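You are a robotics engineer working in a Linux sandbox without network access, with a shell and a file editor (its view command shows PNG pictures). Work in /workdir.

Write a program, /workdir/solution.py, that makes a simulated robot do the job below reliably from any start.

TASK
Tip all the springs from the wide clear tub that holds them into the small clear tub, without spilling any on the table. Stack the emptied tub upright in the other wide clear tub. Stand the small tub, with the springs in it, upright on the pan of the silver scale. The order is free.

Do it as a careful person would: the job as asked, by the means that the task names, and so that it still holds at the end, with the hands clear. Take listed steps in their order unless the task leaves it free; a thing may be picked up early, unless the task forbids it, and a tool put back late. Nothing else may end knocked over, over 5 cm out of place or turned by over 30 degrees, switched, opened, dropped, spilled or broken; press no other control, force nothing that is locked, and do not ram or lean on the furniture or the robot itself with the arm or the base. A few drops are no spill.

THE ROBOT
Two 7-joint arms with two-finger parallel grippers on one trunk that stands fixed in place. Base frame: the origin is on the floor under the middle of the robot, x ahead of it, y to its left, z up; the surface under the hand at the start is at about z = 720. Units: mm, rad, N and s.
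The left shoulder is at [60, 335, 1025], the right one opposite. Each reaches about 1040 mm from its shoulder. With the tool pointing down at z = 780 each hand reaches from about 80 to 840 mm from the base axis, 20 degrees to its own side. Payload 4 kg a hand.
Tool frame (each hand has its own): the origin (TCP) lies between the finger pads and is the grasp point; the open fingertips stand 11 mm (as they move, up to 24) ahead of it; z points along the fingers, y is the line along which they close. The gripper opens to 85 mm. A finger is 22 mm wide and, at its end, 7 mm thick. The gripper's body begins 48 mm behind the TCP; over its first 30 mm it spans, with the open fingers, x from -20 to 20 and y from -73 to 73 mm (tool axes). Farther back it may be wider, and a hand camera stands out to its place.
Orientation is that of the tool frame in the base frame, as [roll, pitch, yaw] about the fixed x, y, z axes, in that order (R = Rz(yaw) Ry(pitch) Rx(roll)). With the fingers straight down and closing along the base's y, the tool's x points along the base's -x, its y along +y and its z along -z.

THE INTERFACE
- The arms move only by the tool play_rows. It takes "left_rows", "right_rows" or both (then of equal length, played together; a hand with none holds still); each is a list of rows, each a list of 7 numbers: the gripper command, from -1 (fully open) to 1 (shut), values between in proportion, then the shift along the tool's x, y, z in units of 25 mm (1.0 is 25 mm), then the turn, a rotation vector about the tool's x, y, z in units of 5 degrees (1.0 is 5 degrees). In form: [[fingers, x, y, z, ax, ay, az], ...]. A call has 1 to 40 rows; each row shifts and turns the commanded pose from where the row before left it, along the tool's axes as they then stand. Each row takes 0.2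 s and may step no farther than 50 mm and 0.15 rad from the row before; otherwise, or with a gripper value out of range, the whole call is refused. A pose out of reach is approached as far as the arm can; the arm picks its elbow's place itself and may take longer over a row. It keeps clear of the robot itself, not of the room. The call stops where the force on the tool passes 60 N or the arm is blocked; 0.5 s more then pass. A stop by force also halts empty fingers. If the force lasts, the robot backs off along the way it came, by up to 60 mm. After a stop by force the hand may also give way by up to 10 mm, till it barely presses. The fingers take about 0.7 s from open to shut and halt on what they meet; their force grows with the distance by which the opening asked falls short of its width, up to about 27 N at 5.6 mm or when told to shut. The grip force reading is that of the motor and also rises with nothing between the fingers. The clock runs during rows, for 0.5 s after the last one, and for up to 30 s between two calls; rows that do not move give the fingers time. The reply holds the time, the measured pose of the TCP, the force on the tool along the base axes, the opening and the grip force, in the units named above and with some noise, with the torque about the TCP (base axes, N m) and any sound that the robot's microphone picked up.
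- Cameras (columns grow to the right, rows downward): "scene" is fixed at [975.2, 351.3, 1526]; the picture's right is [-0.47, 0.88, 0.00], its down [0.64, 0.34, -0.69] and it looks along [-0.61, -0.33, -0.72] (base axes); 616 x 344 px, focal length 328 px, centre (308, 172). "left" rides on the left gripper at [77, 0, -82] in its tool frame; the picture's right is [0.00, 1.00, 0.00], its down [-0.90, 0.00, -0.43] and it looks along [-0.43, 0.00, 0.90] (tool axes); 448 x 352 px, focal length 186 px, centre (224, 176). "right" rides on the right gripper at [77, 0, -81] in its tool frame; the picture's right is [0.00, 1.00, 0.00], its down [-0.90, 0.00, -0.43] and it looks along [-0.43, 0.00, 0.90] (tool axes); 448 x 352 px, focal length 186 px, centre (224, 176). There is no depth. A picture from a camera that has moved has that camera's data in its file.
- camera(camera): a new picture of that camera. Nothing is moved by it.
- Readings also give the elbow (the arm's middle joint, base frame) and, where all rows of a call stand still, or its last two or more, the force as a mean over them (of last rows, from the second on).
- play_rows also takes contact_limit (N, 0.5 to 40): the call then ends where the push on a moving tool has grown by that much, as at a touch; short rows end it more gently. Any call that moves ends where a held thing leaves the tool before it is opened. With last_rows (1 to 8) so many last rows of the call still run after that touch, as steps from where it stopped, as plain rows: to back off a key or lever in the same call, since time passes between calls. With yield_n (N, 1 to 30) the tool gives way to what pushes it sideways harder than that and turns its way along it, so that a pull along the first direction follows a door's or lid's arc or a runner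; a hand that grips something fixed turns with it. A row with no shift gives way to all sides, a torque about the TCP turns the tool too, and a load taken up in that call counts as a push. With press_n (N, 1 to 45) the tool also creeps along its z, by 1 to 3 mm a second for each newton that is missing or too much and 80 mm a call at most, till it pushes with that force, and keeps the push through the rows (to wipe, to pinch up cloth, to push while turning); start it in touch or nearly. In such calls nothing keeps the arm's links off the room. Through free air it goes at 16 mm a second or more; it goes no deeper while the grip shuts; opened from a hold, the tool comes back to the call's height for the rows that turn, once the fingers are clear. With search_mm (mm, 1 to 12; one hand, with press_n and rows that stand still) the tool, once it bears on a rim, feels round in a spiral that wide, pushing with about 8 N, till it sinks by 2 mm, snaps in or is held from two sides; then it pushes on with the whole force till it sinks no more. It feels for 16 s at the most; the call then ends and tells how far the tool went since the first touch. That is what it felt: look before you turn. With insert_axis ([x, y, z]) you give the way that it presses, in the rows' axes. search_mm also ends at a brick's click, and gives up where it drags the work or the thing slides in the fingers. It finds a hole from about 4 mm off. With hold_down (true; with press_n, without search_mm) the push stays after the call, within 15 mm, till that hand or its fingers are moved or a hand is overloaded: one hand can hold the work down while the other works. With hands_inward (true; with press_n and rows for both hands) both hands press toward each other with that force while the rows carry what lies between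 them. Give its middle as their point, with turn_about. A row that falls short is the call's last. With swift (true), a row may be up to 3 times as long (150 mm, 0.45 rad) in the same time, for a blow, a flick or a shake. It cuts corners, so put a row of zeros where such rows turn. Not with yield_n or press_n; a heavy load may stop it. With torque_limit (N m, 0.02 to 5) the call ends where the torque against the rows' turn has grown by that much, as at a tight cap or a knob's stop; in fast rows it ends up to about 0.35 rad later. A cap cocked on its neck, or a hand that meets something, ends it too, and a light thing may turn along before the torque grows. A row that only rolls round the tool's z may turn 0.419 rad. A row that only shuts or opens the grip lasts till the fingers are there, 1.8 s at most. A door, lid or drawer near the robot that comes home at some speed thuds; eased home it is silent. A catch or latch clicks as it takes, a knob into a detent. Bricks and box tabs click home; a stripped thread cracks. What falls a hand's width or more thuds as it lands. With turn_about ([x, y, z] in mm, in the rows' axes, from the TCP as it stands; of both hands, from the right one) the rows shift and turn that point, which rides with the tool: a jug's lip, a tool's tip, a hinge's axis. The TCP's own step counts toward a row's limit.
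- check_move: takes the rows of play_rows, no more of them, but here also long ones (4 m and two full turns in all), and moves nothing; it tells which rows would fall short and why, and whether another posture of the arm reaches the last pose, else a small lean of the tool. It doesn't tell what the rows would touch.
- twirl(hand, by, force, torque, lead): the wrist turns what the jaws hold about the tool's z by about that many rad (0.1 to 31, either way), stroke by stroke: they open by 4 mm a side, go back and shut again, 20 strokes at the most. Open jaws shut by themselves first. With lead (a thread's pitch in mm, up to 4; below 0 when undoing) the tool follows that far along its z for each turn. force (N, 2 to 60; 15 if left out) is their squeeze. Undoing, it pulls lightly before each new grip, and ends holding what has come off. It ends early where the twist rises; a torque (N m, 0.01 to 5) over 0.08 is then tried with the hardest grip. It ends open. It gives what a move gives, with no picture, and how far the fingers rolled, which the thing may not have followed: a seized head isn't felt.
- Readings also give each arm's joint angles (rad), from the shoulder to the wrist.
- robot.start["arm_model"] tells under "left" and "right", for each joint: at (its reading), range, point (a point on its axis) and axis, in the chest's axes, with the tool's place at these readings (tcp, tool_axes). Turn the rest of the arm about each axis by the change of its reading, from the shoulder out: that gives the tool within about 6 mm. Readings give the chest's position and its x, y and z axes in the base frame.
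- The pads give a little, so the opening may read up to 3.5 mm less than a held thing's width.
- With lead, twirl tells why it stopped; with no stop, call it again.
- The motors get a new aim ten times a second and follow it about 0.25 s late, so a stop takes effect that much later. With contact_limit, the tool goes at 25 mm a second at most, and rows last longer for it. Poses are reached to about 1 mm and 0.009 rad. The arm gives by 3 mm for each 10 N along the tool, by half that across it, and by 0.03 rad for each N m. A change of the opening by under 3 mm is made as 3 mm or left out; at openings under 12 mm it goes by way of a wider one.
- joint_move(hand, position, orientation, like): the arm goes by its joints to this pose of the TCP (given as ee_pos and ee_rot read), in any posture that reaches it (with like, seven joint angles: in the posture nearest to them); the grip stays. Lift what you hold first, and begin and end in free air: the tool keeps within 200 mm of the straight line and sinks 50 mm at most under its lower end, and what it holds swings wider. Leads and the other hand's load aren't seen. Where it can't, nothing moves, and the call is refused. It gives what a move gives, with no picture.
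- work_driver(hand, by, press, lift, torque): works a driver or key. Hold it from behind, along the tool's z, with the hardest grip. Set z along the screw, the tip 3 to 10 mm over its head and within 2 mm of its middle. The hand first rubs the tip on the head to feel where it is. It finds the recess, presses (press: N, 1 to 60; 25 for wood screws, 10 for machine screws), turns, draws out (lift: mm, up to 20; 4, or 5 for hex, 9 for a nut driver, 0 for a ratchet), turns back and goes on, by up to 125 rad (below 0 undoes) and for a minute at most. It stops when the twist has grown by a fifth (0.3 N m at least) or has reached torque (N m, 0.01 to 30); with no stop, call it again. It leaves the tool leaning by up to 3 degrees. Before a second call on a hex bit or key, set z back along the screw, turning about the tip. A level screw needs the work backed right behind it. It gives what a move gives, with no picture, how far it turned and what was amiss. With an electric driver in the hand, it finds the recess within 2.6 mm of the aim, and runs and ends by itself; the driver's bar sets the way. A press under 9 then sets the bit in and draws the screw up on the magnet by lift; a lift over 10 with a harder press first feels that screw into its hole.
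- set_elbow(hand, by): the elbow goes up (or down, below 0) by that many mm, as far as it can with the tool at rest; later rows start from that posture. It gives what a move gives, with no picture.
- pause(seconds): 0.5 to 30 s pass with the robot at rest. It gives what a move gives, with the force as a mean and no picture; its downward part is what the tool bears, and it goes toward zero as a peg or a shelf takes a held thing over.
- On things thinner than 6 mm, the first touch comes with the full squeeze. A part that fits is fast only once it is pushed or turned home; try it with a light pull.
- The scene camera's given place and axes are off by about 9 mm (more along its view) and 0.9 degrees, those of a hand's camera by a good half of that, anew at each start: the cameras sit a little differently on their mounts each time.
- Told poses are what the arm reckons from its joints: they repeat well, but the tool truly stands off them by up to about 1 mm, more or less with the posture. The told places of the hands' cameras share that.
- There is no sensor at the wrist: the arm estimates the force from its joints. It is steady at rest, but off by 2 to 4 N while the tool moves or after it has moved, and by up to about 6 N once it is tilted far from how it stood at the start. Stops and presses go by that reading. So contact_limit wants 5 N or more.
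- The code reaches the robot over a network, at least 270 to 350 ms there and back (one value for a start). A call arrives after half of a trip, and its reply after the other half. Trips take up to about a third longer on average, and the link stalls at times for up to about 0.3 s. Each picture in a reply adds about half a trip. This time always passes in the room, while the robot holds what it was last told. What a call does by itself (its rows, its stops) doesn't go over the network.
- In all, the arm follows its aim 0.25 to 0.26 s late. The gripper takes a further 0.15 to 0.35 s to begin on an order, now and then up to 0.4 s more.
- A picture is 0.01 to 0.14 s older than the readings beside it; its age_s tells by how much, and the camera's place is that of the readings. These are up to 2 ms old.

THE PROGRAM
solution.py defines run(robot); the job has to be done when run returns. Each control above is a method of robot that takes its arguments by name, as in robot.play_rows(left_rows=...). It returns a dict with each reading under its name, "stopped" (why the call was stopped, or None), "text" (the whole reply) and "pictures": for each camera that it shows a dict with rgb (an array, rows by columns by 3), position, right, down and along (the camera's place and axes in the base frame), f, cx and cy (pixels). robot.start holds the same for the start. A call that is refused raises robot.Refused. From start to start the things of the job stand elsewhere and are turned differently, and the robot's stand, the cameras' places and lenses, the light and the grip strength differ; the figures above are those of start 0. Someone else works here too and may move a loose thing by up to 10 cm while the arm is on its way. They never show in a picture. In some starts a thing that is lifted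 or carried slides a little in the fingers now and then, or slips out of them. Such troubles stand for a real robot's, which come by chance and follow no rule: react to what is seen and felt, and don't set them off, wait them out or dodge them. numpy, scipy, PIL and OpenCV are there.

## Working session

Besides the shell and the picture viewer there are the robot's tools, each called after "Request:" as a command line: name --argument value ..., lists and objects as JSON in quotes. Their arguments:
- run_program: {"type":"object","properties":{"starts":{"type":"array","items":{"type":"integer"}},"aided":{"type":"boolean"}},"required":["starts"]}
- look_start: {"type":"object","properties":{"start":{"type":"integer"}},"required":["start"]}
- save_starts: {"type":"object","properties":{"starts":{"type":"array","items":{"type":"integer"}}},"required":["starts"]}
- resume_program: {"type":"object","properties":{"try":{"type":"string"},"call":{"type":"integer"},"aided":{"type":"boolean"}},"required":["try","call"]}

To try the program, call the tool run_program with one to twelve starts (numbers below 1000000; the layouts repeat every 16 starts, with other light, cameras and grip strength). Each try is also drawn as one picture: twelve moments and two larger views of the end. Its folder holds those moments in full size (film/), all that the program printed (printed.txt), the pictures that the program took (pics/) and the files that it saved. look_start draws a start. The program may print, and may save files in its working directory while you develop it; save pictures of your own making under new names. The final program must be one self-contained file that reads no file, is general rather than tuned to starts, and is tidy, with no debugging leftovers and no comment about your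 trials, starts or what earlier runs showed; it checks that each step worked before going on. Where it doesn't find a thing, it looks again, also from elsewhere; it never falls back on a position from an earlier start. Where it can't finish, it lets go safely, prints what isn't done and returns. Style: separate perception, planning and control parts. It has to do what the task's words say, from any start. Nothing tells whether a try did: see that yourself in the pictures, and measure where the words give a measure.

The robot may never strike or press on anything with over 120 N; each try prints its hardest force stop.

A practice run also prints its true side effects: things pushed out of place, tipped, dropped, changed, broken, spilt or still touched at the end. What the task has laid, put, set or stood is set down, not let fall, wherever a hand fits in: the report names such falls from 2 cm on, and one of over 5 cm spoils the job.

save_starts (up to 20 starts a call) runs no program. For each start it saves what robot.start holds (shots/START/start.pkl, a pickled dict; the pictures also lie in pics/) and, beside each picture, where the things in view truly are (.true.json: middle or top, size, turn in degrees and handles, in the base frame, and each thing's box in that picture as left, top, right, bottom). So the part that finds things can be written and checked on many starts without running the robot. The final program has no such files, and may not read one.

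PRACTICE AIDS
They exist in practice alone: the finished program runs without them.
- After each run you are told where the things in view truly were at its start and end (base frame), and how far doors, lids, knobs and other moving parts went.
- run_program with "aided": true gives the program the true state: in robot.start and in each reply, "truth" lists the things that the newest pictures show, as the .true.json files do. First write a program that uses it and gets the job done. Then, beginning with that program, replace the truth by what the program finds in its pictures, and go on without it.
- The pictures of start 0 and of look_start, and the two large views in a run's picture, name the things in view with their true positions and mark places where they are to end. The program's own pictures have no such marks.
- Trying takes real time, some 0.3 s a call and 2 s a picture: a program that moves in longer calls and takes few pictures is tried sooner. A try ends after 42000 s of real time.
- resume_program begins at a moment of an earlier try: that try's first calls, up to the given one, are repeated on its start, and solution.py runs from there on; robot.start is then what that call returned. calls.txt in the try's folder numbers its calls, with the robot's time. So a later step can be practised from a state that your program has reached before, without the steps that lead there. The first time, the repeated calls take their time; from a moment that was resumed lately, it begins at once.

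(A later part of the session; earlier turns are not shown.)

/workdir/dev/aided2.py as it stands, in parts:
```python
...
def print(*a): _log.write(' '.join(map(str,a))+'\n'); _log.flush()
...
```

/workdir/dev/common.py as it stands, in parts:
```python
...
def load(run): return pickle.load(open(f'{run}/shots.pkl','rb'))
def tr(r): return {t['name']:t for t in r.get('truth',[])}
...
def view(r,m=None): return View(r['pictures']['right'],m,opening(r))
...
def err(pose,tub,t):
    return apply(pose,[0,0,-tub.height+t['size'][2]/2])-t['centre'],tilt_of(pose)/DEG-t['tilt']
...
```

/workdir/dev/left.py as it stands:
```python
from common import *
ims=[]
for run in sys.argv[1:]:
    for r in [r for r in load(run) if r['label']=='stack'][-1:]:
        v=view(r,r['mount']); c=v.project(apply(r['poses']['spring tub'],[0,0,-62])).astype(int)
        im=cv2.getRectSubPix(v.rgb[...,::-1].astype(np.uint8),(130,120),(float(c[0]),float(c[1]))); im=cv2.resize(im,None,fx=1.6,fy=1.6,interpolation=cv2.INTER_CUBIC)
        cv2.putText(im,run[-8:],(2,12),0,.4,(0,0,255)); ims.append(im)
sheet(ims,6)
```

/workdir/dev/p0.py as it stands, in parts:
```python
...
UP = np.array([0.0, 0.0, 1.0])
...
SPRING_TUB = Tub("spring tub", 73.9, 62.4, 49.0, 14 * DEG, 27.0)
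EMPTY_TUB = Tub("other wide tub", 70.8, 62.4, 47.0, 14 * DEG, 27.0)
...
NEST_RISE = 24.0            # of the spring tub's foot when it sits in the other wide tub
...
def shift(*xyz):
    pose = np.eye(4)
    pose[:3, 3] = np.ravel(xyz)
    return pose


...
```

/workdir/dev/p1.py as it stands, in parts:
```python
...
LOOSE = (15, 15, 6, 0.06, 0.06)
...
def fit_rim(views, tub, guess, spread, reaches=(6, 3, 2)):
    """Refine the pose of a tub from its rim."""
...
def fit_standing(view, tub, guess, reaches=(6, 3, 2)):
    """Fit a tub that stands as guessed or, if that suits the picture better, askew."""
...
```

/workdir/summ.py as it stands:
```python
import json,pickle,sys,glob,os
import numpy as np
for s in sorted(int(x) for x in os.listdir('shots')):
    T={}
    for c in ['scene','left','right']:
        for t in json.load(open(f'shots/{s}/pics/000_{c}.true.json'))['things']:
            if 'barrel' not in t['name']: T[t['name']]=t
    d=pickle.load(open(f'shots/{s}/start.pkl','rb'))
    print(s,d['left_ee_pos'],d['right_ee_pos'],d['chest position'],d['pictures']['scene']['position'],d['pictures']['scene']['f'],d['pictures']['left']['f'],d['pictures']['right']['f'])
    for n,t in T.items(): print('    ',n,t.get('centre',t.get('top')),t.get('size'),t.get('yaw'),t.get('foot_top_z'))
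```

Request:
run_program --starts '[22,24,27,29,32,33,34,35,36,37,38,39]' --aided true

```text
start 22: the program ran to its end; ended at 267 s after 130 calls; force stops 0; side effects: none; picture: runs/013_start22/film.png
truly, at the start (base frame, mm): clear spring tub middle [361.0, 208.0, 751.0], turned 122.0 degrees; small packing tub middle [480.0, -138.0, 748.0], turned 180.0 degrees; empty clear tub middle [736.0, -204.0, 751.0], turned 162.0 degrees; small scale pan top [790.0, 2.0, 738.0], turned 180.0 degrees; cord lock barrel middle [501.0, 147.0, 725.0], turned 165.0 degrees; cord lock barrel middle [544.0, 189.0, 725.0], turned -124.0 degrees; cord lock barrel middle [563.0, 204.0, 725.0], turned -46.0 degrees; cord lock barrel middle [390.0, 20.0, 725.0], turned 180.0 degrees; cord lock barrel middle [532.0, 276.0, 725.0], turned 17.0 degrees; cord lock barrel middle [583.0, 203.0, 725.0], turned 14.0 degrees; cord lock barrel middle [565.0, 243.0, 725.0], turned -26.0 degrees; cord lock barrel middle [602.0, 276.0, 750.0], turned 127.0 degrees; cord lock barrel middle [574.0, 275.0, 735.0], turned 101.0 degrees; cord lock barrel middle [350.0, 20.0, 725.0], turned 180.0 degrees; cord lock barrel middle [575.0, 236.0, 725.0], turned -37.0 degrees; cord lock barrel middle [595.0, 237.0, 731.0], turned 115.0 degrees
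truly, at the end (base frame, mm): clear spring tub middle [736.0, -201.0, 776.0], turned 78.0 degrees; small packing tub middle [785.0, 3.0, 766.0], turned 179.0 degrees; empty clear tub middle [735.0, -201.0, 751.0], turned 165.0 degrees; small scale pan top [790.0, 2.0, 738.0], turned 180.0 degrees; small scale middle [790.0, 20.0, 729.0], turned 180.0 degrees; small scale tare button middle [735.0, 106.0, 739.0], slid to -0.0 (shut 0.0, open 2.0); cord lock plunger middle [644.0, -15.0, 723.0], turned 155.0 degrees; cord lock plunger middle [644.0, 34.0, 723.0], turned -133.0 degrees; cord lock plunger middle [603.0, 25.0, 723.0], turned -8.0 degrees; cord lock plunger middle [598.0, -13.0, 723.0], turned -136.0 degrees; cord lock plunger middle [601.0, 61.0, 723.0], turned -67.0 degrees; cord lock plunger middle [588.0, 42.0, 723.0], turned 8.0 degrees; cord lock plunger middle [553.0, 0.0, 723.0], turned 111.0 degrees; cord lock plunger middle [569.0, 60.0, 723.0], turned -127.0 degrees; cord lock barrel middle [699.0, 238.0, 735.0], turned 15.0 degrees; cord lock barrel middle [683.0, 236.0, 725.0], turned -163.0 degrees
truly, parts that move: small scale tare button slides from 0 (shut) to 2 (open) mm: -0 at the start, -0 to -0 on the way, -0 at the end; cord lock button slides from 0 (shut) to 5 (open) mm: -0 at the start, -0 to -0 on the way, -0 at the end
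Setback: the arm fell short
Done.

start 24: the program ran to its end; ended at 189 s after 93 calls; force stops 0; side effects: none; picture: runs/013_start24/film.png
truly, at the start (base frame, mm): clear spring tub middle [375.0, 130.0, 751.0], turned -81.0 degrees; small packing tub middle [480.0, -188.0, 748.0], turned 180.0 degrees; empty clear tub middle [663.0, -225.0, 751.0], turned 88.0 degrees; small scale pan top [790.0, -48.0, 738.0], turned 180.0 degrees; finished cord lock middle [438.0, -335.0, 729.0], turned 108.0 degrees; finished cord lock middle [395.0, -335.0, 729.0], turned 62.0 degrees; green parts tray middle [395.0, -355.0, 737.0], turned -178.0 degrees; finished cord lock middle [438.0, -375.0, 729.0], turned 77.0 degrees; finished cord lock middle [395.0, -375.0, 729.0], turned 107.0 degrees; finished cord lock middle [351.0, -335.0, 729.0], turned -113.0 degrees; finished cord lock middle [351.0, -375.0, 729.0], turned -107.0 degrees; finished cord lock middle [560.0, -425.0, 725.0], turned -70.0 degrees; cord lock barrel middle [430.0, -106.0, 725.0], turned -5.0 degrees; cord lock barrel middle [397.0, -111.0, 725.0], turned -145.0 degrees; finished cord lock middle [615.0, -400.0, 725.0], turned 25.0 degrees; cord lock barrel middle [463.0, -98.0, 725.0], turned -85.0 degrees
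truly, at the end (base frame, mm): clear spring tub middle [660.0, -223.0, 778.0], turned -127.0 degrees; small packing tub middle [784.0, -47.0, 766.0], turned -176.0 degrees; empty clear tub middle [659.0, -223.0, 751.0], turned 88.0 degrees; small scale pan top [790.0, -48.0, 738.0], turned 180.0 degrees; small scale middle [790.0, -30.0, 729.0], turned 180.0 degrees; small scale tare button middle [735.0, 56.0, 739.0], slid to -0.0 (shut 0.0, open 2.0); cord lock plunger middle [644.0, -65.0, 723.0], turned 155.0 degrees; cord lock plunger middle [644.0, -16.0, 723.0], turned -133.0 degrees; cord lock plunger middle [603.0, -25.0, 723.0], turned -8.0 degrees; cord lock plunger middle [598.0, -63.0, 723.0], turned -136.0 degrees; cord lock plunger middle [601.0, 11.0, 723.0], turned -67.0 degrees; cord lock plunger middle [588.0, -8.0, 723.0], turned 8.0 degrees; cord lock plunger middle [553.0, -50.0, 723.0], turned 111.0 degrees; cord lock plunger middle [569.0, 10.0, 723.0], turned -127.0 degrees; cord lock barrel middle [699.0, 188.0, 735.0], turned 15.0 degrees; cord lock barrel middle [683.0, 186.0, 725.0], turned -163.0 degrees
truly, parts that move: small scale tare button slides from 0 (shut) to 2 (open) mm: -0 at the start, -0 to -0 on the way, -0 at the end; cord lock button slides from 0 (shut) to 5 (open) mm: -0 at the start, -0 to -0 on the way, -0 at the end
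Done.

start 27: the program ran to its end; ended at 221 s after 106 calls; force stops 0; side effects: none; picture: runs/013_start27/film.png
truly, at the start (base frame, mm): clear spring tub middle [334.0, 229.0, 751.0], turned -179.0 degrees; small packing tub middle [430.0, -138.0, 748.0], turned 180.0 degrees; empty clear tub middle [679.0, -220.0, 751.0], turned -91.0 degrees; small scale pan top [740.0, 2.0, 738.0], turned 180.0 degrees; cord lock barrel middle [451.0, 147.0, 725.0], turned 165.0 degrees; cord lock barrel middle [494.0, 189.0, 725.0], turned -124.0 degrees; cord lock barrel middle [340.0, 20.0, 725.0], turned 180.0 degrees; cord lock barrel middle [413.0, -48.0, 725.0], turned -85.0 degrees; cord lock barrel middle [513.0, 204.0, 725.0], turned -46.0 degrees; cord lock barrel middle [533.0, 203.0, 725.0], turned 14.0 degrees; cord lock barrel middle [380.0, -56.0, 725.0], turned -5.0 degrees; cord lock barrel middle [339.0, -26.0, 725.0], turned 93.0 degrees; cord lock barrel middle [300.0, 20.0, 725.0], turned 180.0 degrees; cord lock barrel middle [545.0, 237.0, 731.0], turned 115.0 degrees; cord lock barrel middle [552.0, 276.0, 750.0], turned 127.0 degrees; cord lock barrel middle [525.0, 236.0, 725.0], turned -37.0 degrees
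truly, at the end (base frame, mm): clear spring tub middle [683.0, -220.0, 776.0], turned 128.0 degrees; small packing tub middle [738.0, -1.0, 766.0], turned 178.0 degrees; empty clear tub middle [683.0, -220.0, 751.0], turned -93.0 degrees; small scale pan top [740.0, 2.0, 738.0], turned 180.0 degrees; small scale middle [740.0, 20.0, 729.0], turned 180.0 degrees; cord lock plunger middle [594.0, -15.0, 723.0], turned 155.0 degrees; small scale tare button middle [685.0, 106.0, 739.0], slid to -0.0 (shut 0.0, open 2.0); cord lock plunger middle [594.0, 34.0, 723.0], turned -133.0 degrees; cord lock plunger middle [548.0, -13.0, 723.0], turned -136.0 degrees; cord lock plunger middle [553.0, 25.0, 723.0], turned -8.0 degrees; cord lock plunger middle [551.0, 61.0, 723.0], turned -67.0 degrees; cord lock plunger middle [538.0, 42.0, 723.0], turned 8.0 degrees; cord lock plunger middle [503.0, 0.0, 723.0], turned 111.0 degrees; cord lock plunger middle [519.0, 60.0, 723.0], turned -127.0 degrees; cord lock barrel middle [649.0, 238.0, 735.0], turned 15.0 degrees; cord lock barrel middle [633.0, 236.0, 725.0], turned -163.0 degrees
truly, parts that move: small scale tare button slides from 0 (shut) to 2 (open) mm: -0 at the start, -0 to -0 on the way, -0 at the end; cord lock button slides from 0 (shut) to 5 (open) mm: -0 at the start, -0 to -0 on the way, -0 at the end
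Setback: the spring tub is not seen where it was set down
Done.

start 29: the program ran to its end; ended at 342 s after 158 calls; force stops 0; side effects: none; picture: runs/013_start29/film.png
truly, at the start (base frame, mm): clear spring tub middle [255.0, 147.0, 751.0], turned -18.0 degrees; small packing tub middle [380.0, -188.0, 748.0], turned 180.0 degrees; empty clear tub middle [551.0, -266.0, 751.0], turned 1.0 degrees; small scale pan top [690.0, -48.0, 738.0], turned 180.0 degrees; finished cord lock middle [338.0, -335.0, 729.0], turned 108.0 degrees; cord lock barrel middle [401.0, 97.0, 725.0], turned 165.0 degrees; finished cord lock middle [338.0, -375.0, 729.0], turned 77.0 degrees; finished cord lock middle [515.0, -400.0, 725.0], turned 25.0 degrees; finished cord lock middle [460.0, -425.0, 725.0], turned -70.0 degrees; cord lock barrel middle [444.0, 139.0, 725.0], turned -124.0 degrees; green parts tray middle [295.0, -355.0, 737.0], turned -178.0 degrees; finished cord lock middle [295.0, -335.0, 729.0], turned 62.0 degrees; cord lock barrel middle [290.0, -30.0, 725.0], turned 180.0 degrees; finished cord lock middle [295.0, -375.0, 729.0], turned 107.0 degrees; cord lock barrel middle [463.0, 154.0, 725.0], turned -46.0 degrees; cord lock barrel middle [483.0, 153.0, 725.0], turned 14.0 degrees
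truly, at the end (base frame, mm): clear spring tub middle [552.0, -265.0, 775.0], turned -87.0 degrees; small packing tub middle [689.0, -48.0, 766.0], turned 179.0 degrees; empty clear tub middle [551.0, -264.0, 751.0], turned 3.0 degrees; small scale pan top [690.0, -48.0, 738.0], turned 180.0 degrees; small scale middle [690.0, -30.0, 729.0], turned 180.0 degrees; small scale tare button middle [635.0, 56.0, 739.0], slid to -0.0 (shut 0.0, open 2.0); cord lock plunger middle [544.0, -65.0, 723.0], turned 155.0 degrees; cord lock plunger middle [544.0, -16.0, 723.0], turned -133.0 degrees; cord lock plunger middle [498.0, -63.0, 723.0], turned -136.0 degrees; cord lock plunger middle [503.0, -25.0, 723.0], turned -8.0 degrees; cord lock plunger middle [501.0, 11.0, 723.0], turned -67.0 degrees; cord lock plunger middle [488.0, -8.0, 723.0], turned 8.0 degrees; cord lock plunger middle [453.0, -50.0, 723.0], turned 111.0 degrees; cord lock plunger middle [469.0, 10.0, 723.0], turned -127.0 degrees; cord lock barrel middle [483.0, 153.0, 725.0], turned 14.0 degrees; cord lock barrel middle [363.0, -98.0, 725.0], turned -85.0 degrees
truly, parts that move: small scale tare button slides from 0 (shut) to 2 (open) mm: -0 at the start, -0 to -0 on the way, -0 at the end; cord lock button slides from 0 (shut) to 5 (open) mm: -0 at the start, -0 to -0 on the way, -0 at the end
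Setback: the arm fell short
Done.

start 32: the program ran to its end; ended at 190 s after 93 calls; force stops 0; side effects: none; picture: runs/013_start32/film.png
truly, at the start (base frame, mm): clear spring tub middle [258.0, 248.0, 751.0], turned 78.0 degrees; small packing tub middle [380.0, -88.0, 748.0], turned 180.0 degrees; empty clear tub middle [580.0, -167.0, 751.0], turned -41.0 degrees; small scale pan top [690.0, 52.0, 738.0], turned 180.0 degrees; finished cord lock middle [338.0, -235.0, 729.0], turned 108.0 degrees; finished cord lock middle [338.0, -275.0, 729.0], turned 77.0 degrees; finished cord lock middle [295.0, -235.0, 729.0], turned 62.0 degrees; green parts tray middle [295.0, -255.0, 737.0], turned -178.0 degrees; finished cord lock middle [515.0, -300.0, 725.0], turned 25.0 degrees; finished cord lock middle [460.0, -325.0, 725.0], turned -70.0 degrees; finished cord lock middle [295.0, -275.0, 729.0], turned 107.0 degrees; finished cord lock middle [251.0, -235.0, 729.0], turned -113.0 degrees; cord lock barrel middle [363.0, 2.0, 725.0], turned -85.0 degrees; finished cord lock middle [251.0, -275.0, 729.0], turned -107.0 degrees; cord lock barrel middle [330.0, -6.0, 725.0], turned -5.0 degrees; cord lock barrel middle [401.0, 197.0, 725.0], turned 165.0 degrees
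truly, at the end (base frame, mm): clear spring tub middle [585.0, -165.0, 774.0], turned 25.0 degrees; small packing tub middle [691.0, 50.0, 766.0], turned 169.0 degrees; empty clear tub middle [585.0, -165.0, 751.0], turned -43.0 degrees; small scale pan top [690.0, 52.0, 738.0], turned 180.0 degrees; small scale middle [690.0, 70.0, 729.0], turned 180.0 degrees; cord lock plunger middle [544.0, 35.0, 723.0], turned 155.0 degrees; small scale tare button middle [635.0, 156.0, 739.0], slid to -0.0 (shut 0.0, open 2.0); cord lock plunger middle [544.0, 84.0, 723.0], turned -133.0 degrees; cord lock plunger middle [498.0, 37.0, 723.0], turned -136.0 degrees; cord lock plunger middle [503.0, 75.0, 723.0], turned -8.0 degrees; cord lock plunger middle [501.0, 111.0, 723.0], turned -67.0 degrees; cord lock plunger middle [488.0, 92.0, 723.0], turned 8.0 degrees; cord lock plunger middle [453.0, 50.0, 723.0], turned 111.0 degrees; cord lock plunger middle [469.0, 110.0, 723.0], turned -127.0 degrees; cord lock barrel middle [363.0, 2.0, 725.0], turned -85.0 degrees; cord lock barrel middle [483.0, 253.0, 725.0], turned 14.0 degrees
truly, parts that move: small scale tare button slides from 0 (shut) to 2 (open) mm: -0 at the start, -0 to -0 on the way, -0 at the end; cord lock button slides from 0 (shut) to 5 (open) mm: -0 at the start, -0 to -0 on the way, -0 at the end
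Done.

start 33: the program ran to its end; ended at 187 s after 93 calls; force stops 0; side effects: none; picture: runs/013_start33/film.png
truly, at the start (base frame, mm): clear spring tub middle [320.0, 210.0, 751.0], turned -179.0 degrees; small packing tub middle [430.0, -88.0, 748.0], turned 180.0 degrees; empty clear tub middle [636.0, -139.0, 751.0], turned -172.0 degrees; small scale pan top [740.0, 52.0, 738.0], turned 180.0 degrees; finished cord lock middle [388.0, -235.0, 729.0], turned 108.0 degrees; finished cord lock middle [388.0, -275.0, 729.0], turned 77.0 degrees; green parts tray middle [345.0, -255.0, 737.0], turned -178.0 degrees; finished cord lock middle [345.0, -235.0, 729.0], turned 62.0 degrees; finished cord lock middle [345.0, -275.0, 729.0], turned 107.0 degrees; finished cord lock middle [301.0, -235.0, 729.0], turned -113.0 degrees; finished cord lock middle [301.0, -275.0, 729.0], turned -107.0 degrees; cord lock barrel middle [451.0, 197.0, 725.0], turned 165.0 degrees; cord lock barrel middle [494.0, 239.0, 725.0], turned -124.0 degrees; finished cord lock middle [510.0, -325.0, 725.0], turned -70.0 degrees; red parts tray middle [340.0, -390.0, 737.0], turned 177.0 degrees; cord lock barrel middle [513.0, 254.0, 725.0], turned -46.0 degrees
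truly, at the end (base frame, mm): clear spring tub middle [636.0, -140.0, 777.0], turned 138.0 degrees; small packing tub middle [737.0, 51.0, 766.0], turned 168.0 degrees; empty clear tub middle [636.0, -139.0, 751.0], turned -172.0 degrees; small scale pan top [740.0, 52.0, 738.0], turned 180.0 degrees; small scale middle [740.0, 70.0, 729.0], turned 180.0 degrees; cord lock plunger middle [594.0, 35.0, 723.0], turned 155.0 degrees; small scale tare button middle [685.0, 156.0, 739.0], slid to -0.0 (shut 0.0, open 2.0); cord lock plunger middle [594.0, 84.0, 723.0], turned -133.0 degrees; cord lock plunger middle [548.0, 37.0, 723.0], turned -136.0 degrees; cord lock plunger middle [553.0, 75.0, 723.0], turned -8.0 degrees; cord lock plunger middle [551.0, 111.0, 723.0], turned -67.0 degrees; cord lock plunger middle [538.0, 92.0, 723.0], turned 8.0 degrees; cord lock plunger middle [503.0, 50.0, 723.0], turned 111.0 degrees; cord lock plunger middle [519.0, 110.0, 723.0], turned -127.0 degrees; cord lock barrel middle [649.0, 288.0, 735.0], turned 15.0 degrees; cord lock barrel middle [657.0, 298.0, 730.0], turned 34.0 degrees
truly, parts that move: small scale tare button slides from 0 (shut) to 2 (open) mm: -0 at the start, -0 to -0 on the way, -0 at the end; cord lock button slides from 0 (shut) to 5 (open) mm: -0 at the start, -0 to -0 on the way, -0 at the end
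Done.

start 34: the program ran to its end; ended at 192 s after 93 calls; force stops 0; side effects: none; picture: runs/013_start34/film.png
truly, at the start (base frame, mm): clear spring tub middle [343.0, 214.0, 751.0], turned 180.0 degrees; small packing tub middle [430.0, -88.0, 748.0], turned 180.0 degrees; empty clear tub middle [627.0, -170.0, 751.0], turned -95.0 degrees; small scale pan top [740.0, 52.0, 738.0], turned 180.0 degrees; finished cord lock middle [388.0, -275.0, 729.0], turned 77.0 degrees; finished cord lock middle [510.0, -325.0, 725.0], turned -70.0 degrees; finished cord lock middle [388.0, -235.0, 729.0], turned 108.0 degrees; cord lock barrel middle [451.0, 197.0, 725.0], turned 165.0 degrees; cord lock plunger middle [479.0, 205.0, 723.0], turned 98.0 degrees; finished cord lock middle [565.0, -300.0, 725.0], turned 25.0 degrees; green parts tray middle [345.0, -255.0, 737.0], turned -178.0 degrees; cord lock barrel middle [413.0, 2.0, 725.0], turned -85.0 degrees; finished cord lock middle [345.0, -275.0, 729.0], turned 107.0 degrees; cord lock barrel middle [340.0, 70.0, 725.0], turned 180.0 degrees; finished cord lock middle [345.0, -235.0, 729.0], turned 62.0 degrees; cord lock plunger middle [509.0, 212.0, 724.0], turned 152.0 degrees
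truly, at the end (base frame, mm): clear spring tub middle [630.0, -169.0, 775.0], turned 134.0 degrees; small packing tub middle [742.0, 50.0, 766.0], turned 175.0 degrees; empty clear tub middle [630.0, -169.0, 751.0], turned -92.0 degrees; small scale pan top [740.0, 52.0, 738.0], turned 180.0 degrees; small scale middle [740.0, 70.0, 729.0], turned 180.0 degrees; cord lock plunger middle [594.0, 35.0, 723.0], turned 155.0 degrees; small scale tare button middle [685.0, 156.0, 739.0], slid to -0.0 (shut 0.0, open 2.0); cord lock plunger middle [594.0, 84.0, 723.0], turned -133.0 degrees; cord lock plunger middle [548.0, 37.0, 723.0], turned -136.0 degrees; cord lock plunger middle [553.0, 75.0, 723.0], turned -8.0 degrees; cord lock plunger middle [551.0, 111.0, 723.0], turned -67.0 degrees; cord lock plunger middle [538.0, 92.0, 723.0], turned 8.0 degrees; cord lock plunger middle [503.0, 50.0, 723.0], turned 111.0 degrees; cord lock plunger middle [519.0, 110.0, 723.0], turned -127.0 degrees; cord lock barrel middle [649.0, 288.0, 735.0], turned 15.0 degrees; cord lock barrel middle [633.0, 286.0, 725.0], turned -163.0 degrees
truly, parts that move: small scale tare button slides from 0 (shut) to 2 (open) mm: -0 at the start, -0 to -0 on the way, -0 at the end; cord lock button slides from 0 (shut) to 5 (open) mm: -0 at the start, -0 to -0 on the way, -0 at the end
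Done.

start 35: the program ran to its end; ended at 192 s after 93 calls; force stops 0; side effects: none; picture: runs/013_start35/film.png
truly, at the start (base frame, mm): clear spring tub middle [323.0, 194.0, 751.0], turned -69.0 degrees; small packing tub middle [430.0, -88.0, 748.0], turned 180.0 degrees; empty clear tub middle [612.0, -180.0, 751.0], turned -102.0 degrees; small scale pan top [740.0, 52.0, 738.0], turned 180.0 degrees; cord lock barrel middle [451.0, 197.0, 725.0], turned 165.0 degrees; cord lock barrel middle [494.0, 239.0, 725.0], turned -124.0 degrees; cord lock barrel middle [513.0, 254.0, 725.0], turned -46.0 degrees; cord lock barrel middle [533.0, 253.0, 725.0], turned 14.0 degrees; cord lock barrel middle [340.0, 70.0, 725.0], turned 180.0 degrees; cord lock barrel middle [552.0, 326.0, 750.0], turned 127.0 degrees; cord lock barrel middle [545.0, 287.0, 731.0], turned 115.0 degrees; cord lock barrel middle [515.0, 293.0, 725.0], turned -26.0 degrees; cord lock barrel middle [525.0, 286.0, 725.0], turned -37.0 degrees; cord lock barrel middle [524.0, 325.0, 735.0], turned 101.0 degrees; cord lock barrel middle [571.0, 329.0, 752.0], turned -160.0 degrees; cord lock barrel middle [482.0, 326.0, 725.0], turned 17.0 degrees
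truly, at the end (base frame, mm): clear spring tub middle [616.0, -177.0, 778.0], turned -116.0 degrees; small packing tub middle [739.0, 51.0, 766.0], turned 174.0 degrees; empty clear tub middle [616.0, -177.0, 751.0], turned -101.0 degrees; small scale pan top [740.0, 52.0, 738.0], turned 180.0 degrees; small scale middle [740.0, 70.0, 729.0], turned 180.0 degrees; cord lock plunger middle [594.0, 35.0, 723.0], turned 155.0 degrees; small scale tare button middle [685.0, 156.0, 739.0], slid to -0.0 (shut 0.0, open 2.0); cord lock plunger middle [594.0, 84.0, 723.0], turned -133.0 degrees; cord lock plunger middle [548.0, 37.0, 723.0], turned -136.0 degrees; cord lock plunger middle [553.0, 75.0, 723.0], turned -8.0 degrees; cord lock plunger middle [551.0, 111.0, 723.0], turned -67.0 degrees; cord lock plunger middle [538.0, 92.0, 723.0], turned 8.0 degrees; cord lock plunger middle [503.0, 50.0, 723.0], turned 111.0 degrees; cord lock plunger middle [519.0, 110.0, 723.0], turned -127.0 degrees; cord lock barrel middle [649.0, 288.0, 735.0], turned 15.0 degrees; cord lock barrel middle [633.0, 286.0, 725.0], turned -163.0 degrees
truly, parts that move: small scale tare button slides from 0 (shut) to 2 (open) mm: -0 at the start, -0 to -0 on the way, -0 at the end; cord lock button slides from 0 (shut) to 5 (open) mm: -0 at the start, -0 to -0 on the way, -0 at the end
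Done.

start 36: the program ran to its end; ended at 185 s after 93 calls; force stops 0; side effects: none; picture: runs/013_start36/film.png
truly, at the start (base frame, mm): clear spring tub middle [316.0, 236.0, 751.0], turned 68.0 degrees; small packing tub middle [430.0, -87.0, 748.0], turned -180.0 degrees; empty clear tub middle [664.0, -131.0, 751.0], turned -2.0 degrees; small scale pan top [740.0, 52.0, 738.0], turned -180.0 degrees; cord lock barrel middle [451.0, 197.0, 725.0], turned 165.0 degrees; cord lock barrel middle [494.0, 239.0, 725.0], turned -123.0 degrees; cord lock barrel middle [340.0, 70.0, 725.0], turned -180.0 degrees; cord lock barrel middle [413.0, 2.0, 725.0], turned -85.0 degrees; cord lock barrel middle [513.0, 254.0, 725.0], turned -46.0 degrees; cord lock barrel middle [380.0, -6.0, 725.0], turned -5.0 degrees; cord lock barrel middle [339.0, 24.0, 725.0], turned 93.0 degrees; cord lock barrel middle [533.0, 253.0, 725.0], turned 14.0 degrees; cord lock barrel middle [300.0, 70.0, 725.0], turned -180.0 degrees; finished cord lock middle [388.0, -235.0, 729.0], turned 108.0 degrees; cord lock barrel middle [347.0, -10.0, 725.0], turned -145.0 degrees; cord lock barrel middle [545.0, 287.0, 731.0], turned 115.0 degrees
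truly, at the end (base frame, mm): clear spring tub middle [664.0, -132.0, 775.0], turned 20.0 degrees; small packing tub middle [739.0, 48.0, 766.0], turned 176.0 degrees; empty clear tub middle [664.0, -131.0, 751.0], turned -2.0 degrees; small scale pan top [740.0, 52.0, 738.0], turned 180.0 degrees; small scale middle [740.0, 70.0, 729.0], turned 180.0 degrees; cord lock plunger middle [594.0, 35.0, 723.0], turned 155.0 degrees; small scale tare button middle [685.0, 156.0, 739.0], slid to -0.0 (shut 0.0, open 2.0); cord lock plunger middle [594.0, 84.0, 723.0], turned -132.0 degrees; cord lock plunger middle [548.0, 37.0, 723.0], turned -136.0 degrees; cord lock plunger middle [553.0, 76.0, 723.0], turned -8.0 degrees; cord lock plunger middle [551.0, 111.0, 723.0], turned -67.0 degrees; cord lock plunger middle [538.0, 92.0, 723.0], turned 8.0 degrees; cord lock plunger middle [503.0, 50.0, 723.0], turned 111.0 degrees; cord lock plunger middle [519.0, 110.0, 723.0], turned -127.0 degrees; cord lock barrel middle [649.0, 288.0, 735.0], turned 15.0 degrees; cord lock barrel middle [633.0, 286.0, 725.0], turned -163.0 degrees
truly, parts that move: small scale tare button slides from 0 (shut) to 2 (open) mm: -0 at the start, -0 to -0 on the way, -0 at the end; cord lock button slides from 0 (shut) to 5 (open) mm: -0 at the start, -0 to -0 on the way, -0 at the end
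Done.

start 37: the program ran to its end; ended at 203 s after 93 calls; force stops 0; side effects: none; picture: runs/013_start37/film.png
truly, at the start (base frame, mm): clear spring tub middle [310.0, 106.0, 751.0], turned -73.0 degrees; small packing tub middle [430.0, -187.0, 748.0], turned -180.0 degrees; empty clear tub middle [578.0, -298.0, 751.0], turned 175.0 degrees; small scale pan top [740.0, -48.0, 738.0], turned -180.0 degrees; cord lock barrel middle [451.0, 97.0, 725.0], turned 165.0 degrees; cord lock plunger middle [479.0, 106.0, 723.0], turned 98.0 degrees; cord lock plunger middle [509.0, 112.0, 724.0], turned 152.0 degrees; cord lock barrel middle [494.0, 139.0, 725.0], turned -123.0 degrees; cord lock barrel middle [513.0, 154.0, 725.0], turned -46.0 degrees; cord lock barrel middle [533.0, 153.0, 725.0], turned 14.0 degrees; finished cord lock middle [510.0, -425.0, 725.0], turned -70.0 degrees; finished cord lock middle [388.0, -375.0, 729.0], turned 77.0 degrees; cord lock barrel middle [552.0, 226.0, 750.0], turned 127.0 degrees; cord lock barrel middle [545.0, 187.0, 731.0], turned 115.0 degrees; cord lock barrel middle [525.0, 186.0, 725.0], turned -37.0 degrees; cord lock barrel middle [515.0, 194.0, 725.0], turned -26.0 degrees
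truly, at the end (base frame, mm): clear spring tub middle [578.0, -299.0, 777.0], turned -133.0 degrees; small packing tub middle [734.0, -48.0, 766.0], turned -180.0 degrees; empty clear tub middle [578.0, -298.0, 751.0], turned 176.0 degrees; small scale pan top [740.0, -48.0, 738.0], turned 180.0 degrees; small scale middle [740.0, -30.0, 729.0], turned 180.0 degrees; cord lock plunger middle [594.0, -65.0, 723.0], turned 155.0 degrees; small scale tare button middle [685.0, 56.0, 739.0], slid to -0.0 (shut 0.0, open 2.0); cord lock plunger middle [594.0, -16.0, 723.0], turned -132.0 degrees; cord lock plunger middle [553.0, -24.0, 723.0], turned -8.0 degrees; cord lock plunger middle [548.0, -63.0, 723.0], turned -136.0 degrees; cord lock plunger middle [551.0, 11.0, 723.0], turned -67.0 degrees; cord lock plunger middle [538.0, -8.0, 723.0], turned 8.0 degrees; cord lock plunger middle [503.0, -50.0, 723.0], turned 111.0 degrees; cord lock plunger middle [519.0, 10.0, 723.0], turned -127.0 degrees; cord lock barrel middle [649.0, 188.0, 735.0], turned 15.0 degrees; cord lock barrel middle [633.0, 186.0, 725.0], turned -163.0 degrees
truly, parts that move: small scale tare button slides from 0 (shut) to 2 (open) mm: -0 at the start, -0 to -0 on the way, -0 at the end; cord lock button slides from 0 (shut) to 5 (open) mm: -0 at the start, -0 to -0 on the way, -0 at the end
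Done.

start 38: the program ran to its end; ended at 184 s after 93 calls; force stops 0; side effects: none; picture: runs/013_start38/film.png
truly, at the start (base frame, mm): clear spring tub middle [361.0, 208.0, 751.0], turned 122.0 degrees; small packing tub middle [480.0, -138.0, 748.0], turned 180.0 degrees; empty clear tub middle [736.0, -204.0, 751.0], turned 162.0 degrees; small scale pan top [790.0, 2.0, 738.0], turned 180.0 degrees; finished cord lock middle [438.0, -325.0, 729.0], turned 77.0 degrees; finished cord lock middle [438.0, -285.0, 729.0], turned 108.0 degrees; green parts tray middle [395.0, -305.0, 737.0], turned -178.0 degrees; finished cord lock middle [395.0, -325.0, 729.0], turned 107.0 degrees; finished cord lock middle [395.0, -285.0, 729.0], turned 62.0 degrees; finished cord lock middle [351.0, -325.0, 729.0], turned -107.0 degrees; finished cord lock middle [351.0, -285.0, 729.0], turned -113.0 degrees; red parts tray middle [390.0, -440.0, 737.0], turned 177.0 degrees; finished cord lock middle [560.0, -375.0, 725.0], turned -70.0 degrees; cord lock barrel middle [501.0, 147.0, 725.0], turned 165.0 degrees; cord lock barrel middle [390.0, 20.0, 725.0], turned 180.0 degrees; half-moulded barrel middle [352.0, -452.0, 729.0], turned -50.0 degrees
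truly, at the end (base frame, mm): clear spring tub middle [735.0, -201.0, 775.0], turned 75.0 degrees; small packing tub middle [792.0, -1.0, 766.0], turned 177.0 degrees; empty clear tub middle [737.0, -202.0, 751.0], turned 164.0 degrees; small scale pan top [790.0, 2.0, 738.0], turned 180.0 degrees; small scale middle [790.0, 20.0, 729.0], turned 180.0 degrees; small scale tare button middle [735.0, 106.0, 739.0], slid to -0.0 (shut 0.0, open 2.0); cord lock plunger middle [644.0, -15.0, 723.0], turned 155.0 degrees; cord lock plunger middle [644.0, 34.0, 723.0], turned -133.0 degrees; cord lock plunger middle [598.0, -13.0, 723.0], turned -136.0 degrees; cord lock plunger middle [603.0, 25.0, 723.0], turned -8.0 degrees; cord lock plunger middle [601.0, 61.0, 723.0], turned -67.0 degrees; cord lock plunger middle [588.0, 42.0, 723.0], turned 8.0 degrees; cord lock plunger middle [553.0, 0.0, 723.0], turned 111.0 degrees; cord lock plunger middle [569.0, 60.0, 723.0], turned -127.0 degrees; cord lock barrel middle [699.0, 238.0, 735.0], turned 15.0 degrees; cord lock barrel middle [683.0, 236.0, 725.0], turned -163.0 degrees
truly, parts that move: small scale tare button slides from 0 (shut) to 2 (open) mm: -0 at the start, -0 to -0 on the way, -0 at the end; cord lock button slides from 0 (shut) to 5 (open) mm: -0 at the start, -0 to -0 on the way, -0 at the end
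Done.

start 39: the program ran to its end; ended at 330 s after 158 calls; force stops 0; side effects: none; picture: runs/013_start39/film.png
truly, at the start (base frame, mm): clear spring tub middle [299.0, 191.0, 751.0], turned 4.0 degrees; small packing tub middle [430.0, -138.0, 748.0], turned 180.0 degrees; empty clear tub middle [566.0, -133.0, 751.0], turned -2.0 degrees; small scale pan top [740.0, 2.0, 738.0], turned 180.0 degrees; cord lock barrel middle [451.0, 147.0, 725.0], turned 165.0 degrees; cord lock plunger middle [479.0, 136.0, 723.0], turned -40.0 degrees; cord lock plunger middle [479.0, 155.0, 723.0], turned 98.0 degrees; cord lock plunger middle [466.0, 174.0, 723.0], turned 16.0 degrees; cord lock barrel middle [494.0, 189.0, 725.0], turned -124.0 degrees; cord lock plunger middle [509.0, 162.0, 724.0], turned 152.0 degrees; cord lock barrel middle [513.0, 204.0, 725.0], turned -46.0 degrees; finished cord lock middle [388.0, -285.0, 729.0], turned 108.0 degrees; cord lock barrel middle [533.0, 203.0, 725.0], turned 14.0 degrees; finished cord lock middle [388.0, -325.0, 729.0], turned 77.0 degrees; cord lock barrel middle [552.0, 276.0, 750.0], turned 127.0 degrees; cord lock barrel middle [545.0, 237.0, 731.0], turned 115.0 degrees
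truly, at the end (base frame, mm): clear spring tub middle [562.0, -136.0, 775.0], turned 0.0 degrees; small packing tub middle [739.0, 3.0, 766.0], turned -175.0 degrees; empty clear tub middle [562.0, -136.0, 751.0], turned 0.0 degrees; small scale pan top [740.0, 2.0, 738.0], turned 180.0 degrees; small scale middle [740.0, 20.0, 729.0], turned 180.0 degrees; small scale tare button middle [685.0, 106.0, 739.0], slid to -0.0 (shut 0.0, open 2.0); cord lock plunger middle [594.0, -15.0, 723.0], turned 155.0 degrees; cord lock plunger middle [594.0, 34.0, 723.0], turned -133.0 degrees; cord lock plunger middle [553.0, 25.0, 723.0], turned -8.0 degrees; cord lock plunger middle [548.0, -13.0, 723.0], turned -136.0 degrees; cord lock plunger middle [551.0, 61.0, 723.0], turned -67.0 degrees; cord lock plunger middle [538.0, 42.0, 723.0], turned 8.0 degrees; cord lock plunger middle [503.0, 0.0, 723.0], turned 111.0 degrees; cord lock plunger middle [519.0, 60.0, 723.0], turned -127.0 degrees; cord lock barrel middle [649.0, 238.0, 735.0], turned 15.0 degrees; cord lock barrel middle [633.0, 236.0, 725.0], turned -163.0 degrees
truly, parts that move: small scale tare button slides from 0 (shut) to 2 (open) mm: -0 at the start, -0 to -0 on the way, -0 at the end; cord lock button slides from 0 (shut) to 5 (open) mm: -0 at the start, -0 to -0 on the way, -0 at the end
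Setback: the arm fell short
Done.
```

```bash
cd /workdir/dev; python3 summ.py ../runs/013* | cut -c1-300; python3 left.py ../runs/013*
```

```text
013_start22; nudge small 0 other 3; spr depth 18 swing 3; sma depth 22 swing 1; pours 17; end z 776 tilt 1; stops ; unreach 0; Setback: the arm fell short | Done.
013_start24; nudge small 0 other 4; spr depth 24 swing 3; sma depth 21 swing 1; pours 17; end z 778 tilt 1; stops ; unreach 0; Done.
013_start27; nudge small 0 other 4; spr depth 21 swing 3; sma depth 20 swing 1; pours 17; end z 776 tilt 1; stops stack.set_down; unreach 0; Setback: the spring tub is not seen where it was set down | Done.
013_start29; nudge small 0 other 2; spr depth 27 swing 3; sma depth 22 swing 1; pours 31; end z 775 tilt 2; stops stack.set_down; unreach 0; Setback: the arm fell short | Done.
013_start32; nudge small 0 other 5; spr depth 25 swing 4; sma depth 19 swing 1; pours 17; end z 774 tilt 0; stops stack.set_down; unreach 0; Done.
013_start33; nudge small 0 other 0; spr depth 23 swing 4; sma depth 22 swing 1; pours 17; end z 777 tilt 2; stops stack.set_down; unreach 0; Done.
013_start34; nudge small 0 other 3; spr depth 27 swing 4; sma depth 22 swing 1; pours 17; end z 775 tilt 0; stops ; unreach 0; Done.
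013_start35; nudge small 0 other 5; spr depth 24 swing 2; sma depth 22 swing 1; pours 17; end z 778 tilt 0; stops stack.set_down; unreach 0; Done.
013_start36; nudge small 0 other 0; spr depth 27 swing 4; sma depth 21 swing 2; pours 17; end z 775 tilt 3; stops ; unreach 0; Done.
013_start37; nudge small 0 other 0; spr depth 27 swing 4; sma depth 22 swing 1; pours 17; end z 777 tilt 2; stops stack.set_down; unreach 0; Done.
013_start38; nudge small 0 other 2; spr depth 24 swing 3; sma depth 16 swing 2; pours 17; end z 775 tilt 3; stops stack.set_down; unreach 0; Done.
013_start39; nudge small 0 other 5; spr depth 27 swing 5; sma depth 19 swing 3; pours 31; end z 775 tilt 1; stops stack.set_down; unreach 0; Setback: the arm fell short | Done.
```

View /tmp/m.png

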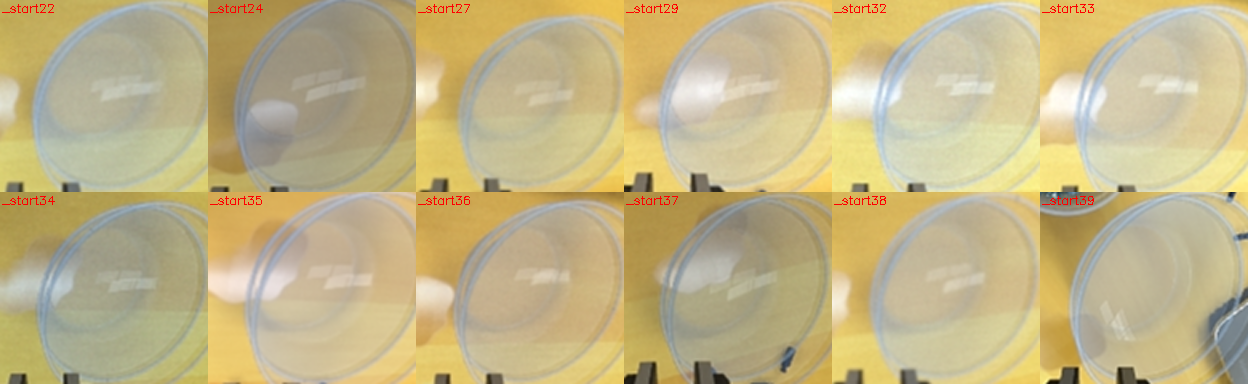

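```bash
cd /workdir; for s in 22 29 39; do n=$(grep -n "free_the_hand" runs/013_start$s/log.txt | head -1 | cut -d: -f1); sed -n "$((n-7)),$((n))p" runs/013_start$s/log.txt | sed 's/belief.*held//; s/small p.*//' | cut -c1-250; echo; done; grep -B3 -A1 "SNAP .* stack " runs/013_start27/log.txt | cut -c1-200; grep "pour.tip" runs/013_start37/log.txt | cut -c1-150
```

```text
    mid[480, -165, 985]/140 depth 25.4 swing [1.2, -2.0, 1.4]
62 pour.tip t 142.4 [483.6, 17.1, 848.8] F [0.9, -1.3, -0.8] o 6.1 q [0.8, 0.9, -0.1, 1.2, 0.2, 1.3, -1.0]
63 check_move stack.bring_over every row is in reach
64 stack.bring_over t 147.9 [661.5, -203.1, 859.4] F [0.4, -1.0, -1.3] o 5.0 q [-0.1, 0.8, -0.5, 1.5, 0.6, 0.8, 0.9]
65 SNAP 27 stack.check_hold clear s[732, -201, 829]/1 
    mid[736, -204, 834]/1 depth 25.5 swing [2.5, -1.6, 2.2]
66 stack.set_down t 150.6 [659.9, -203.5, 817.7] F [0.4, -1.3, -0.8] o 5.0 q [-0.1, 0.8, -0.5, 1.5, 0.6, 0.7, 0.9]
67 SNAP 28 free_the_hand.check_hold clear s[730, -201, 787]/1 

52 pour.tip t 115.7 [392.2, -238.0, 905.3] F [1.2, 1.4, 0.5] o 4.3 q [-1.0, 1.4, -0.8, 1.8, -0.5, 1.3, 1.0]
53 SNAP 22 pour.check_hold clear s[385, -182, 854]/116 
    mid[380, -182, 855]/116 depth 27.3 swing [-0.8, -2.4, -1.4]
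54 pour.tip t 119.8 [393.9, -251.7, 921.7] F [1.3, 2.1, 0.1] o 4.3 q [-1.0, 1.5, -0.8, 1.8, -0.5, 1.4, 1.0]
55 SNAP 23 pour.check_hold clear s[386, -191, 877]/122 
    mid[381, -191, 877]/122 depth 27.8 swing [-0.8, -2.6, -1.5]
56 pour.tip t 124.9 [395.8, -263.8, 951.6] F [1.4, 2.4, 0.2] o 4.3 q [-1.1, 1.5, -0.8, 1.8, -0.6, 1.5, 1.0]
57 free_the_hand.tip t 132.5 [363.3, -35.8, 848.3] F [-0.4, 1.3, -0.1] o 4.3 q [0.9, 0.6, -0.1, 1.7, 0.3, 1.0, -0.9]

52 pour.tip t 110.2 [436.7, -180.1, 906.9] F [0.1, -1.8, -2.8] o 4.3 q [-1.0, 1.6, -1.0, 1.8, -0.4, 1.0, 0.8]
53 SNAP 22 pour.check_hold clear s[437, -132, 855]/116 
    mid[430, -131, 856]/115 depth 32.9 swing [-2.7, -2.2, -0.2]
54 pour.tip t 114.9 [437.0, -195.3, 921.5] F [0.2, -2.9, -4.4] o 4.3 q [-1.1, 1.7, -1.0, 1.8, -0.4, 1.1, 0.8]
55 SNAP 23 pour.check_hold clear s[437, -141, 876]/123 
    mid[431, -138, 880]/124 depth 30.5 swing [-3.1, -3.7, -1.1]
56 pour.tip t 119.7 [437.6, -210.0, 951.0] F [0.5, -1.9, -2.4] o 4.3 q [-1.1, 1.7, -1.1, 1.8, -0.4, 1.1, 0.8]
57 free_the_hand.tip t 127.2 [431.7, 12.6, 846.9] F [-0.4, 2.4, 1.9] o 4.3 q [0.8, 0.8, -0.1, 1.3, 0.2, 1.3, -0.9]

68 stack.set_down t 152.5 [611.9, -223.2, 806.7] F [1.6, 0.3, 2.1] o 4.5 q [-0.0, 0.7, -0.4, 1.7, 0.7, 0.5, 0.8] stopped in row 8 (right hand): the force on the tool changed by as much as was asked; t
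69 stack.set_down.let_go t 154.2 [613.0, -223.6, 806.9] F [1.7, 0.3, 1.6] o 16.0 q [-0.0, 0.7, -0.4, 1.7, 0.7, 0.5, 0.8]
70 stack.set_down.let_go t 157.0 [586.6, -224.3, 893.3] F [1.2, -0.5, 0.8] o 16.0 q [-0.1, 0.6, -0.5, 1.7, 0.6, 0.7, 0.9]
71 SNAP 29 stack clear s[683, -220, 776]/1 small p[430, -138, 748]/0 empty c[683, -220, 751]/0
   belief oth[683, -222, 783]/0 sma[430, -140, 774]/0
30 pour.tip t 76.4 [446.9, -48.1, 891.2] F [0.5, -0.9, -1.5] o 4.4 q [0.3, 0.5, -0.2, 1.8, -0.1, 0.7, -0.6]
32 pour.tip t 80.3 [442.6, -79.4, 907.5] F [0.2, 0.2, -1.7] o 4.4 q [-0.3, 0.5, -0.7, 2.0, -0.5, 0.5, -0.0]
34 pour.tip t 86.0 [439.2, -99.1, 912.4] F [0.9, 0.9, -0.3] o 4.4 q [-0.6, 0.6, -0.9, 2.1, -0.6, 0.4, 0.2]
36 pour.tip t 90.6 [437.8, -114.5, 914.0] F [-0.3, -0.2, -0.3] o 4.4 q [-0.7, 0.8, -1.0, 2.1, -0.6, 0.4, 0.4]
38 pour.tip t 95.1 [435.1, -130.4, 914.8] F [2.5, 1.4, -1.5] o 4.4 q [-0.9, 0.9, -1.1, 2.1, -0.6, 0.4, 0.5]
40 pour.tip t 99.3 [433.6, -144.4, 915.6] F [1.0, 1.0, -1.2] o 4.4 q [-0.9, 1.0, -1.1, 2.1, -0.6, 0.5, 0.6]
42 pour.tip t 103.5 [431.6, -156.8, 916.4] F [2.4, 2.1, -1.4] o 4.4 q [-1.0, 1.1, -1.1, 2.1, -0.6, 0.5, 0.6]
44 pour.tip t 107.6 [429.8, -170.3, 916.9] F [1.8, 0.8, -2.2] o 4.4 q [-1.1, 1.2, -1.1, 2.1, -0.5, 0.6, 0.7]
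46 pour.tip t 111.7 [428.2, -184.5, 916.0] F [1.3, 2.2, 0.0] o 4.4 q [-1.1, 1.3, -1.1, 2.1, -0.5, 0.6, 0.7]
48 pour.tip t 115.9 [426.7, -199.7, 914.5] F [3.0, 0.9, -2.3] o 4.4 q [-1.2, 1.4, -1.0, 2.1, -0.5, 0.7, 0.8]
50 pour.tip t 120.0 [424.6, -212.8, 910.6] F [1.3, 0.8, -1.5] o 4.4 q [-1.2, 1.5, -1.0, 2.0, -0.4, 0.8, 0.8]
52 pour.tip t 125.0 [423.5, -228.5, 906.3] F [2.3, 1.2, -2.6] o 4.4 q [-1.2, 1.6, -1.0, 1.9, -0.4, 0.9, 0.8]
54 pour.tip t 129.1 [422.1, -241.6, 923.2] F [1.9, 1.5, -3.0] o 4.4 q [-1.3, 1.7, -1.0, 1.9, -0.4, 1.0, 0.8]
56 pour.tip t 134.1 [420.5, -253.5, 953.8] F [1.7, 1.7, -2.0] o 4.4 q [-1.3, 1.7, -1.0, 1.9, -0.5, 1.1, 0.8]
58 pour.tip t 138.9 [418.9, -266.6, 982.6] F [0.6, 1.7, -1.8] o 4.4 q [-1.3, 1.7, -1.1, 1.9, -0.5, 1.1, 0.8]
60 pour.tip t 143.8 [418.9, -275.8, 1011.9] F [2.7, 1.6, -2.2] o 4.4 q [-1.3, 1.8, -1.1, 1.9, -0.6, 1.2, 0.8]
62 pour.tip t 153.3 [443.8, -34.0, 839.5] F [-0.9, 0.1, -0.3] o 4.4 q [0.8, 0.8, 0.0, 1.4, 0.2, 1.2, -1.0]
```

```bash
cd /workdir/dev; cat > a.py <<'E'
from common import *
for run in sorted(glob.glob('../runs/013*')+glob.glob('../runs/008*')):
    if run.endswith(('008_start22','008_start24')): continue
    r=[r for r in load(run) if r['label']=='stack'][0]; v=view(r,r['mount']); g=r['poses']['spring tub']; t=tr(r)['clear spring tub']
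    lo=fit_standing(v,EMPTY_TUB,r['poses']['other wide tub']); g2=shift(NEST_RISE*UP)@lo.pose
    o=[]
    for s in (fit_rim([v],SPRING_TUB,g,LOOSE,(8,5,3,2)),fit_rim([v],SPRING_TUB,g2,LOOSE,(4,3,2)),fit_rim([v],SPRING_TUB,g2,LOOSE,(8,5,3,2))):
        e,d=err(s.pose,SPRING_TUB,t); o.append('%.2f/%.2f e%.0f t%.1f'%(s.support,s.in_sight,np.linalg.norm(e),d))
    print(run[-11:],'low %.2f e%.0f'%(lo.support,np.linalg.norm(err(lo.pose,EMPTY_TUB,tr(r)['empty clear tub'])[0])),' | '.join(o))
E
python3 a.py
```

```text
008_start17 low 0.86 e1 0.94/0.90 e1 t-0.6 | 0.94/0.89 e1 t-0.6 | 0.95/0.89 e1 t-0.6
008_start18 low 0.85 e1 0.93/0.88 e1 t-0.5 | 0.93/0.89 e1 t-0.6 | 0.93/0.89 e1 t-0.5
008_start19 low 0.88 e1 0.93/0.89 e1 t-0.1 | 0.93/0.89 e1 t-0.1 | 0.94/0.89 e1 t-0.1
008_start20 low 0.84 e1 0.93/0.90 e0 t0.2 | 0.91/0.91 e0 t0.3 | 0.94/0.92 e0 t0.3
008_start23 low 0.88 e1 0.93/0.89 e0 t0.5 | 0.93/0.89 e0 t0.5 | 0.93/0.89 e0 t0.5
008_start25 low 0.83 e2 0.94/0.87 e3 t-0.4 | 0.96/0.87 e3 t-0.2 | 0.95/0.87 e3 t-0.3
008_start26 low 0.85 e1 0.93/0.89 e1 t-0.3 | 0.93/0.89 e1 t-0.3 | 0.94/0.89 e1 t-0.3
008_start28 low 0.82 e1 0.95/0.88 e1 t0.3 | 0.93/0.88 e1 t0.3 | 0.93/0.88 e1 t0.2
008_start30 low 0.82 e1 0.94/0.90 e1 t-0.2 | 0.94/0.89 e1 t-0.2 | 0.95/0.89 e1 t-0.2
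008_start31 low 0.87 e1 0.95/0.90 e1 t-0.3 | 0.96/0.89 e1 t-0.3 | 0.96/0.89 e1 t-0.3
013_start22 low 0.91 e1 0.92/0.91 e1 t1.3 | 0.93/0.91 e1 t1.2 | 0.93/0.91 e1 t1.2
013_start24 low 0.87 e2 0.94/0.89 e2 t-0.1 | 0.94/0.89 e2 t-0.1 | 0.95/0.89 e2 t-0.1
013_start27 low 0.89 e2 0.66/0.91 e1 t0.2 | 0.93/0.89 e1 t-0.2 | 0.94/0.89 e1 t-0.2
013_start29 low 0.83 e1 0.94/0.86 e1 t0.7 | 0.96/0.87 e1 t0.6 | 0.95/0.87 e1 t0.6
013_start32 low 0.87 e1 0.90/0.88 e2 t0.4 | 0.92/0.88 e2 t0.3 | 0.92/0.88 e2 t0.3
013_start33 low 0.89 e1 0.92/0.88 e1 t-0.0 | 0.94/0.89 e1 t-0.0 | 0.93/0.89 e1 t0.0
013_start34 low 0.82 e2 0.93/0.85 e2 t0.4 | 0.92/0.85 e2 t0.5 | 0.92/0.85 e2 t0.5
013_start35 low 0.91 e1 0.94/0.91 e1 t0.3 | 0.95/0.89 e1 t0.2 | 0.95/0.89 e1 t0.2
013_start36 low 0.88 e2 0.93/0.89 e2 t-0.1 | 0.93/0.89 e2 t-0.1 | 0.93/0.89 e2 t-0.1
013_start37 low 0.88 e2 0.93/0.88 e2 t0.2 | 0.96/0.87 e2 t0.3 | 0.95/0.87 e2 t0.3
013_start38 low 0.89 e1 0.95/0.90 e1 t0.0 | 0.96/0.90 e1 t0.1 | 0.95/0.90 e1 t0.0
013_start39 low 0.86 e1 0.94/0.90 e1 t0.2 | 0.97/0.89 e1 t0.1 | 0.96/0.89 e1 t0.1
```

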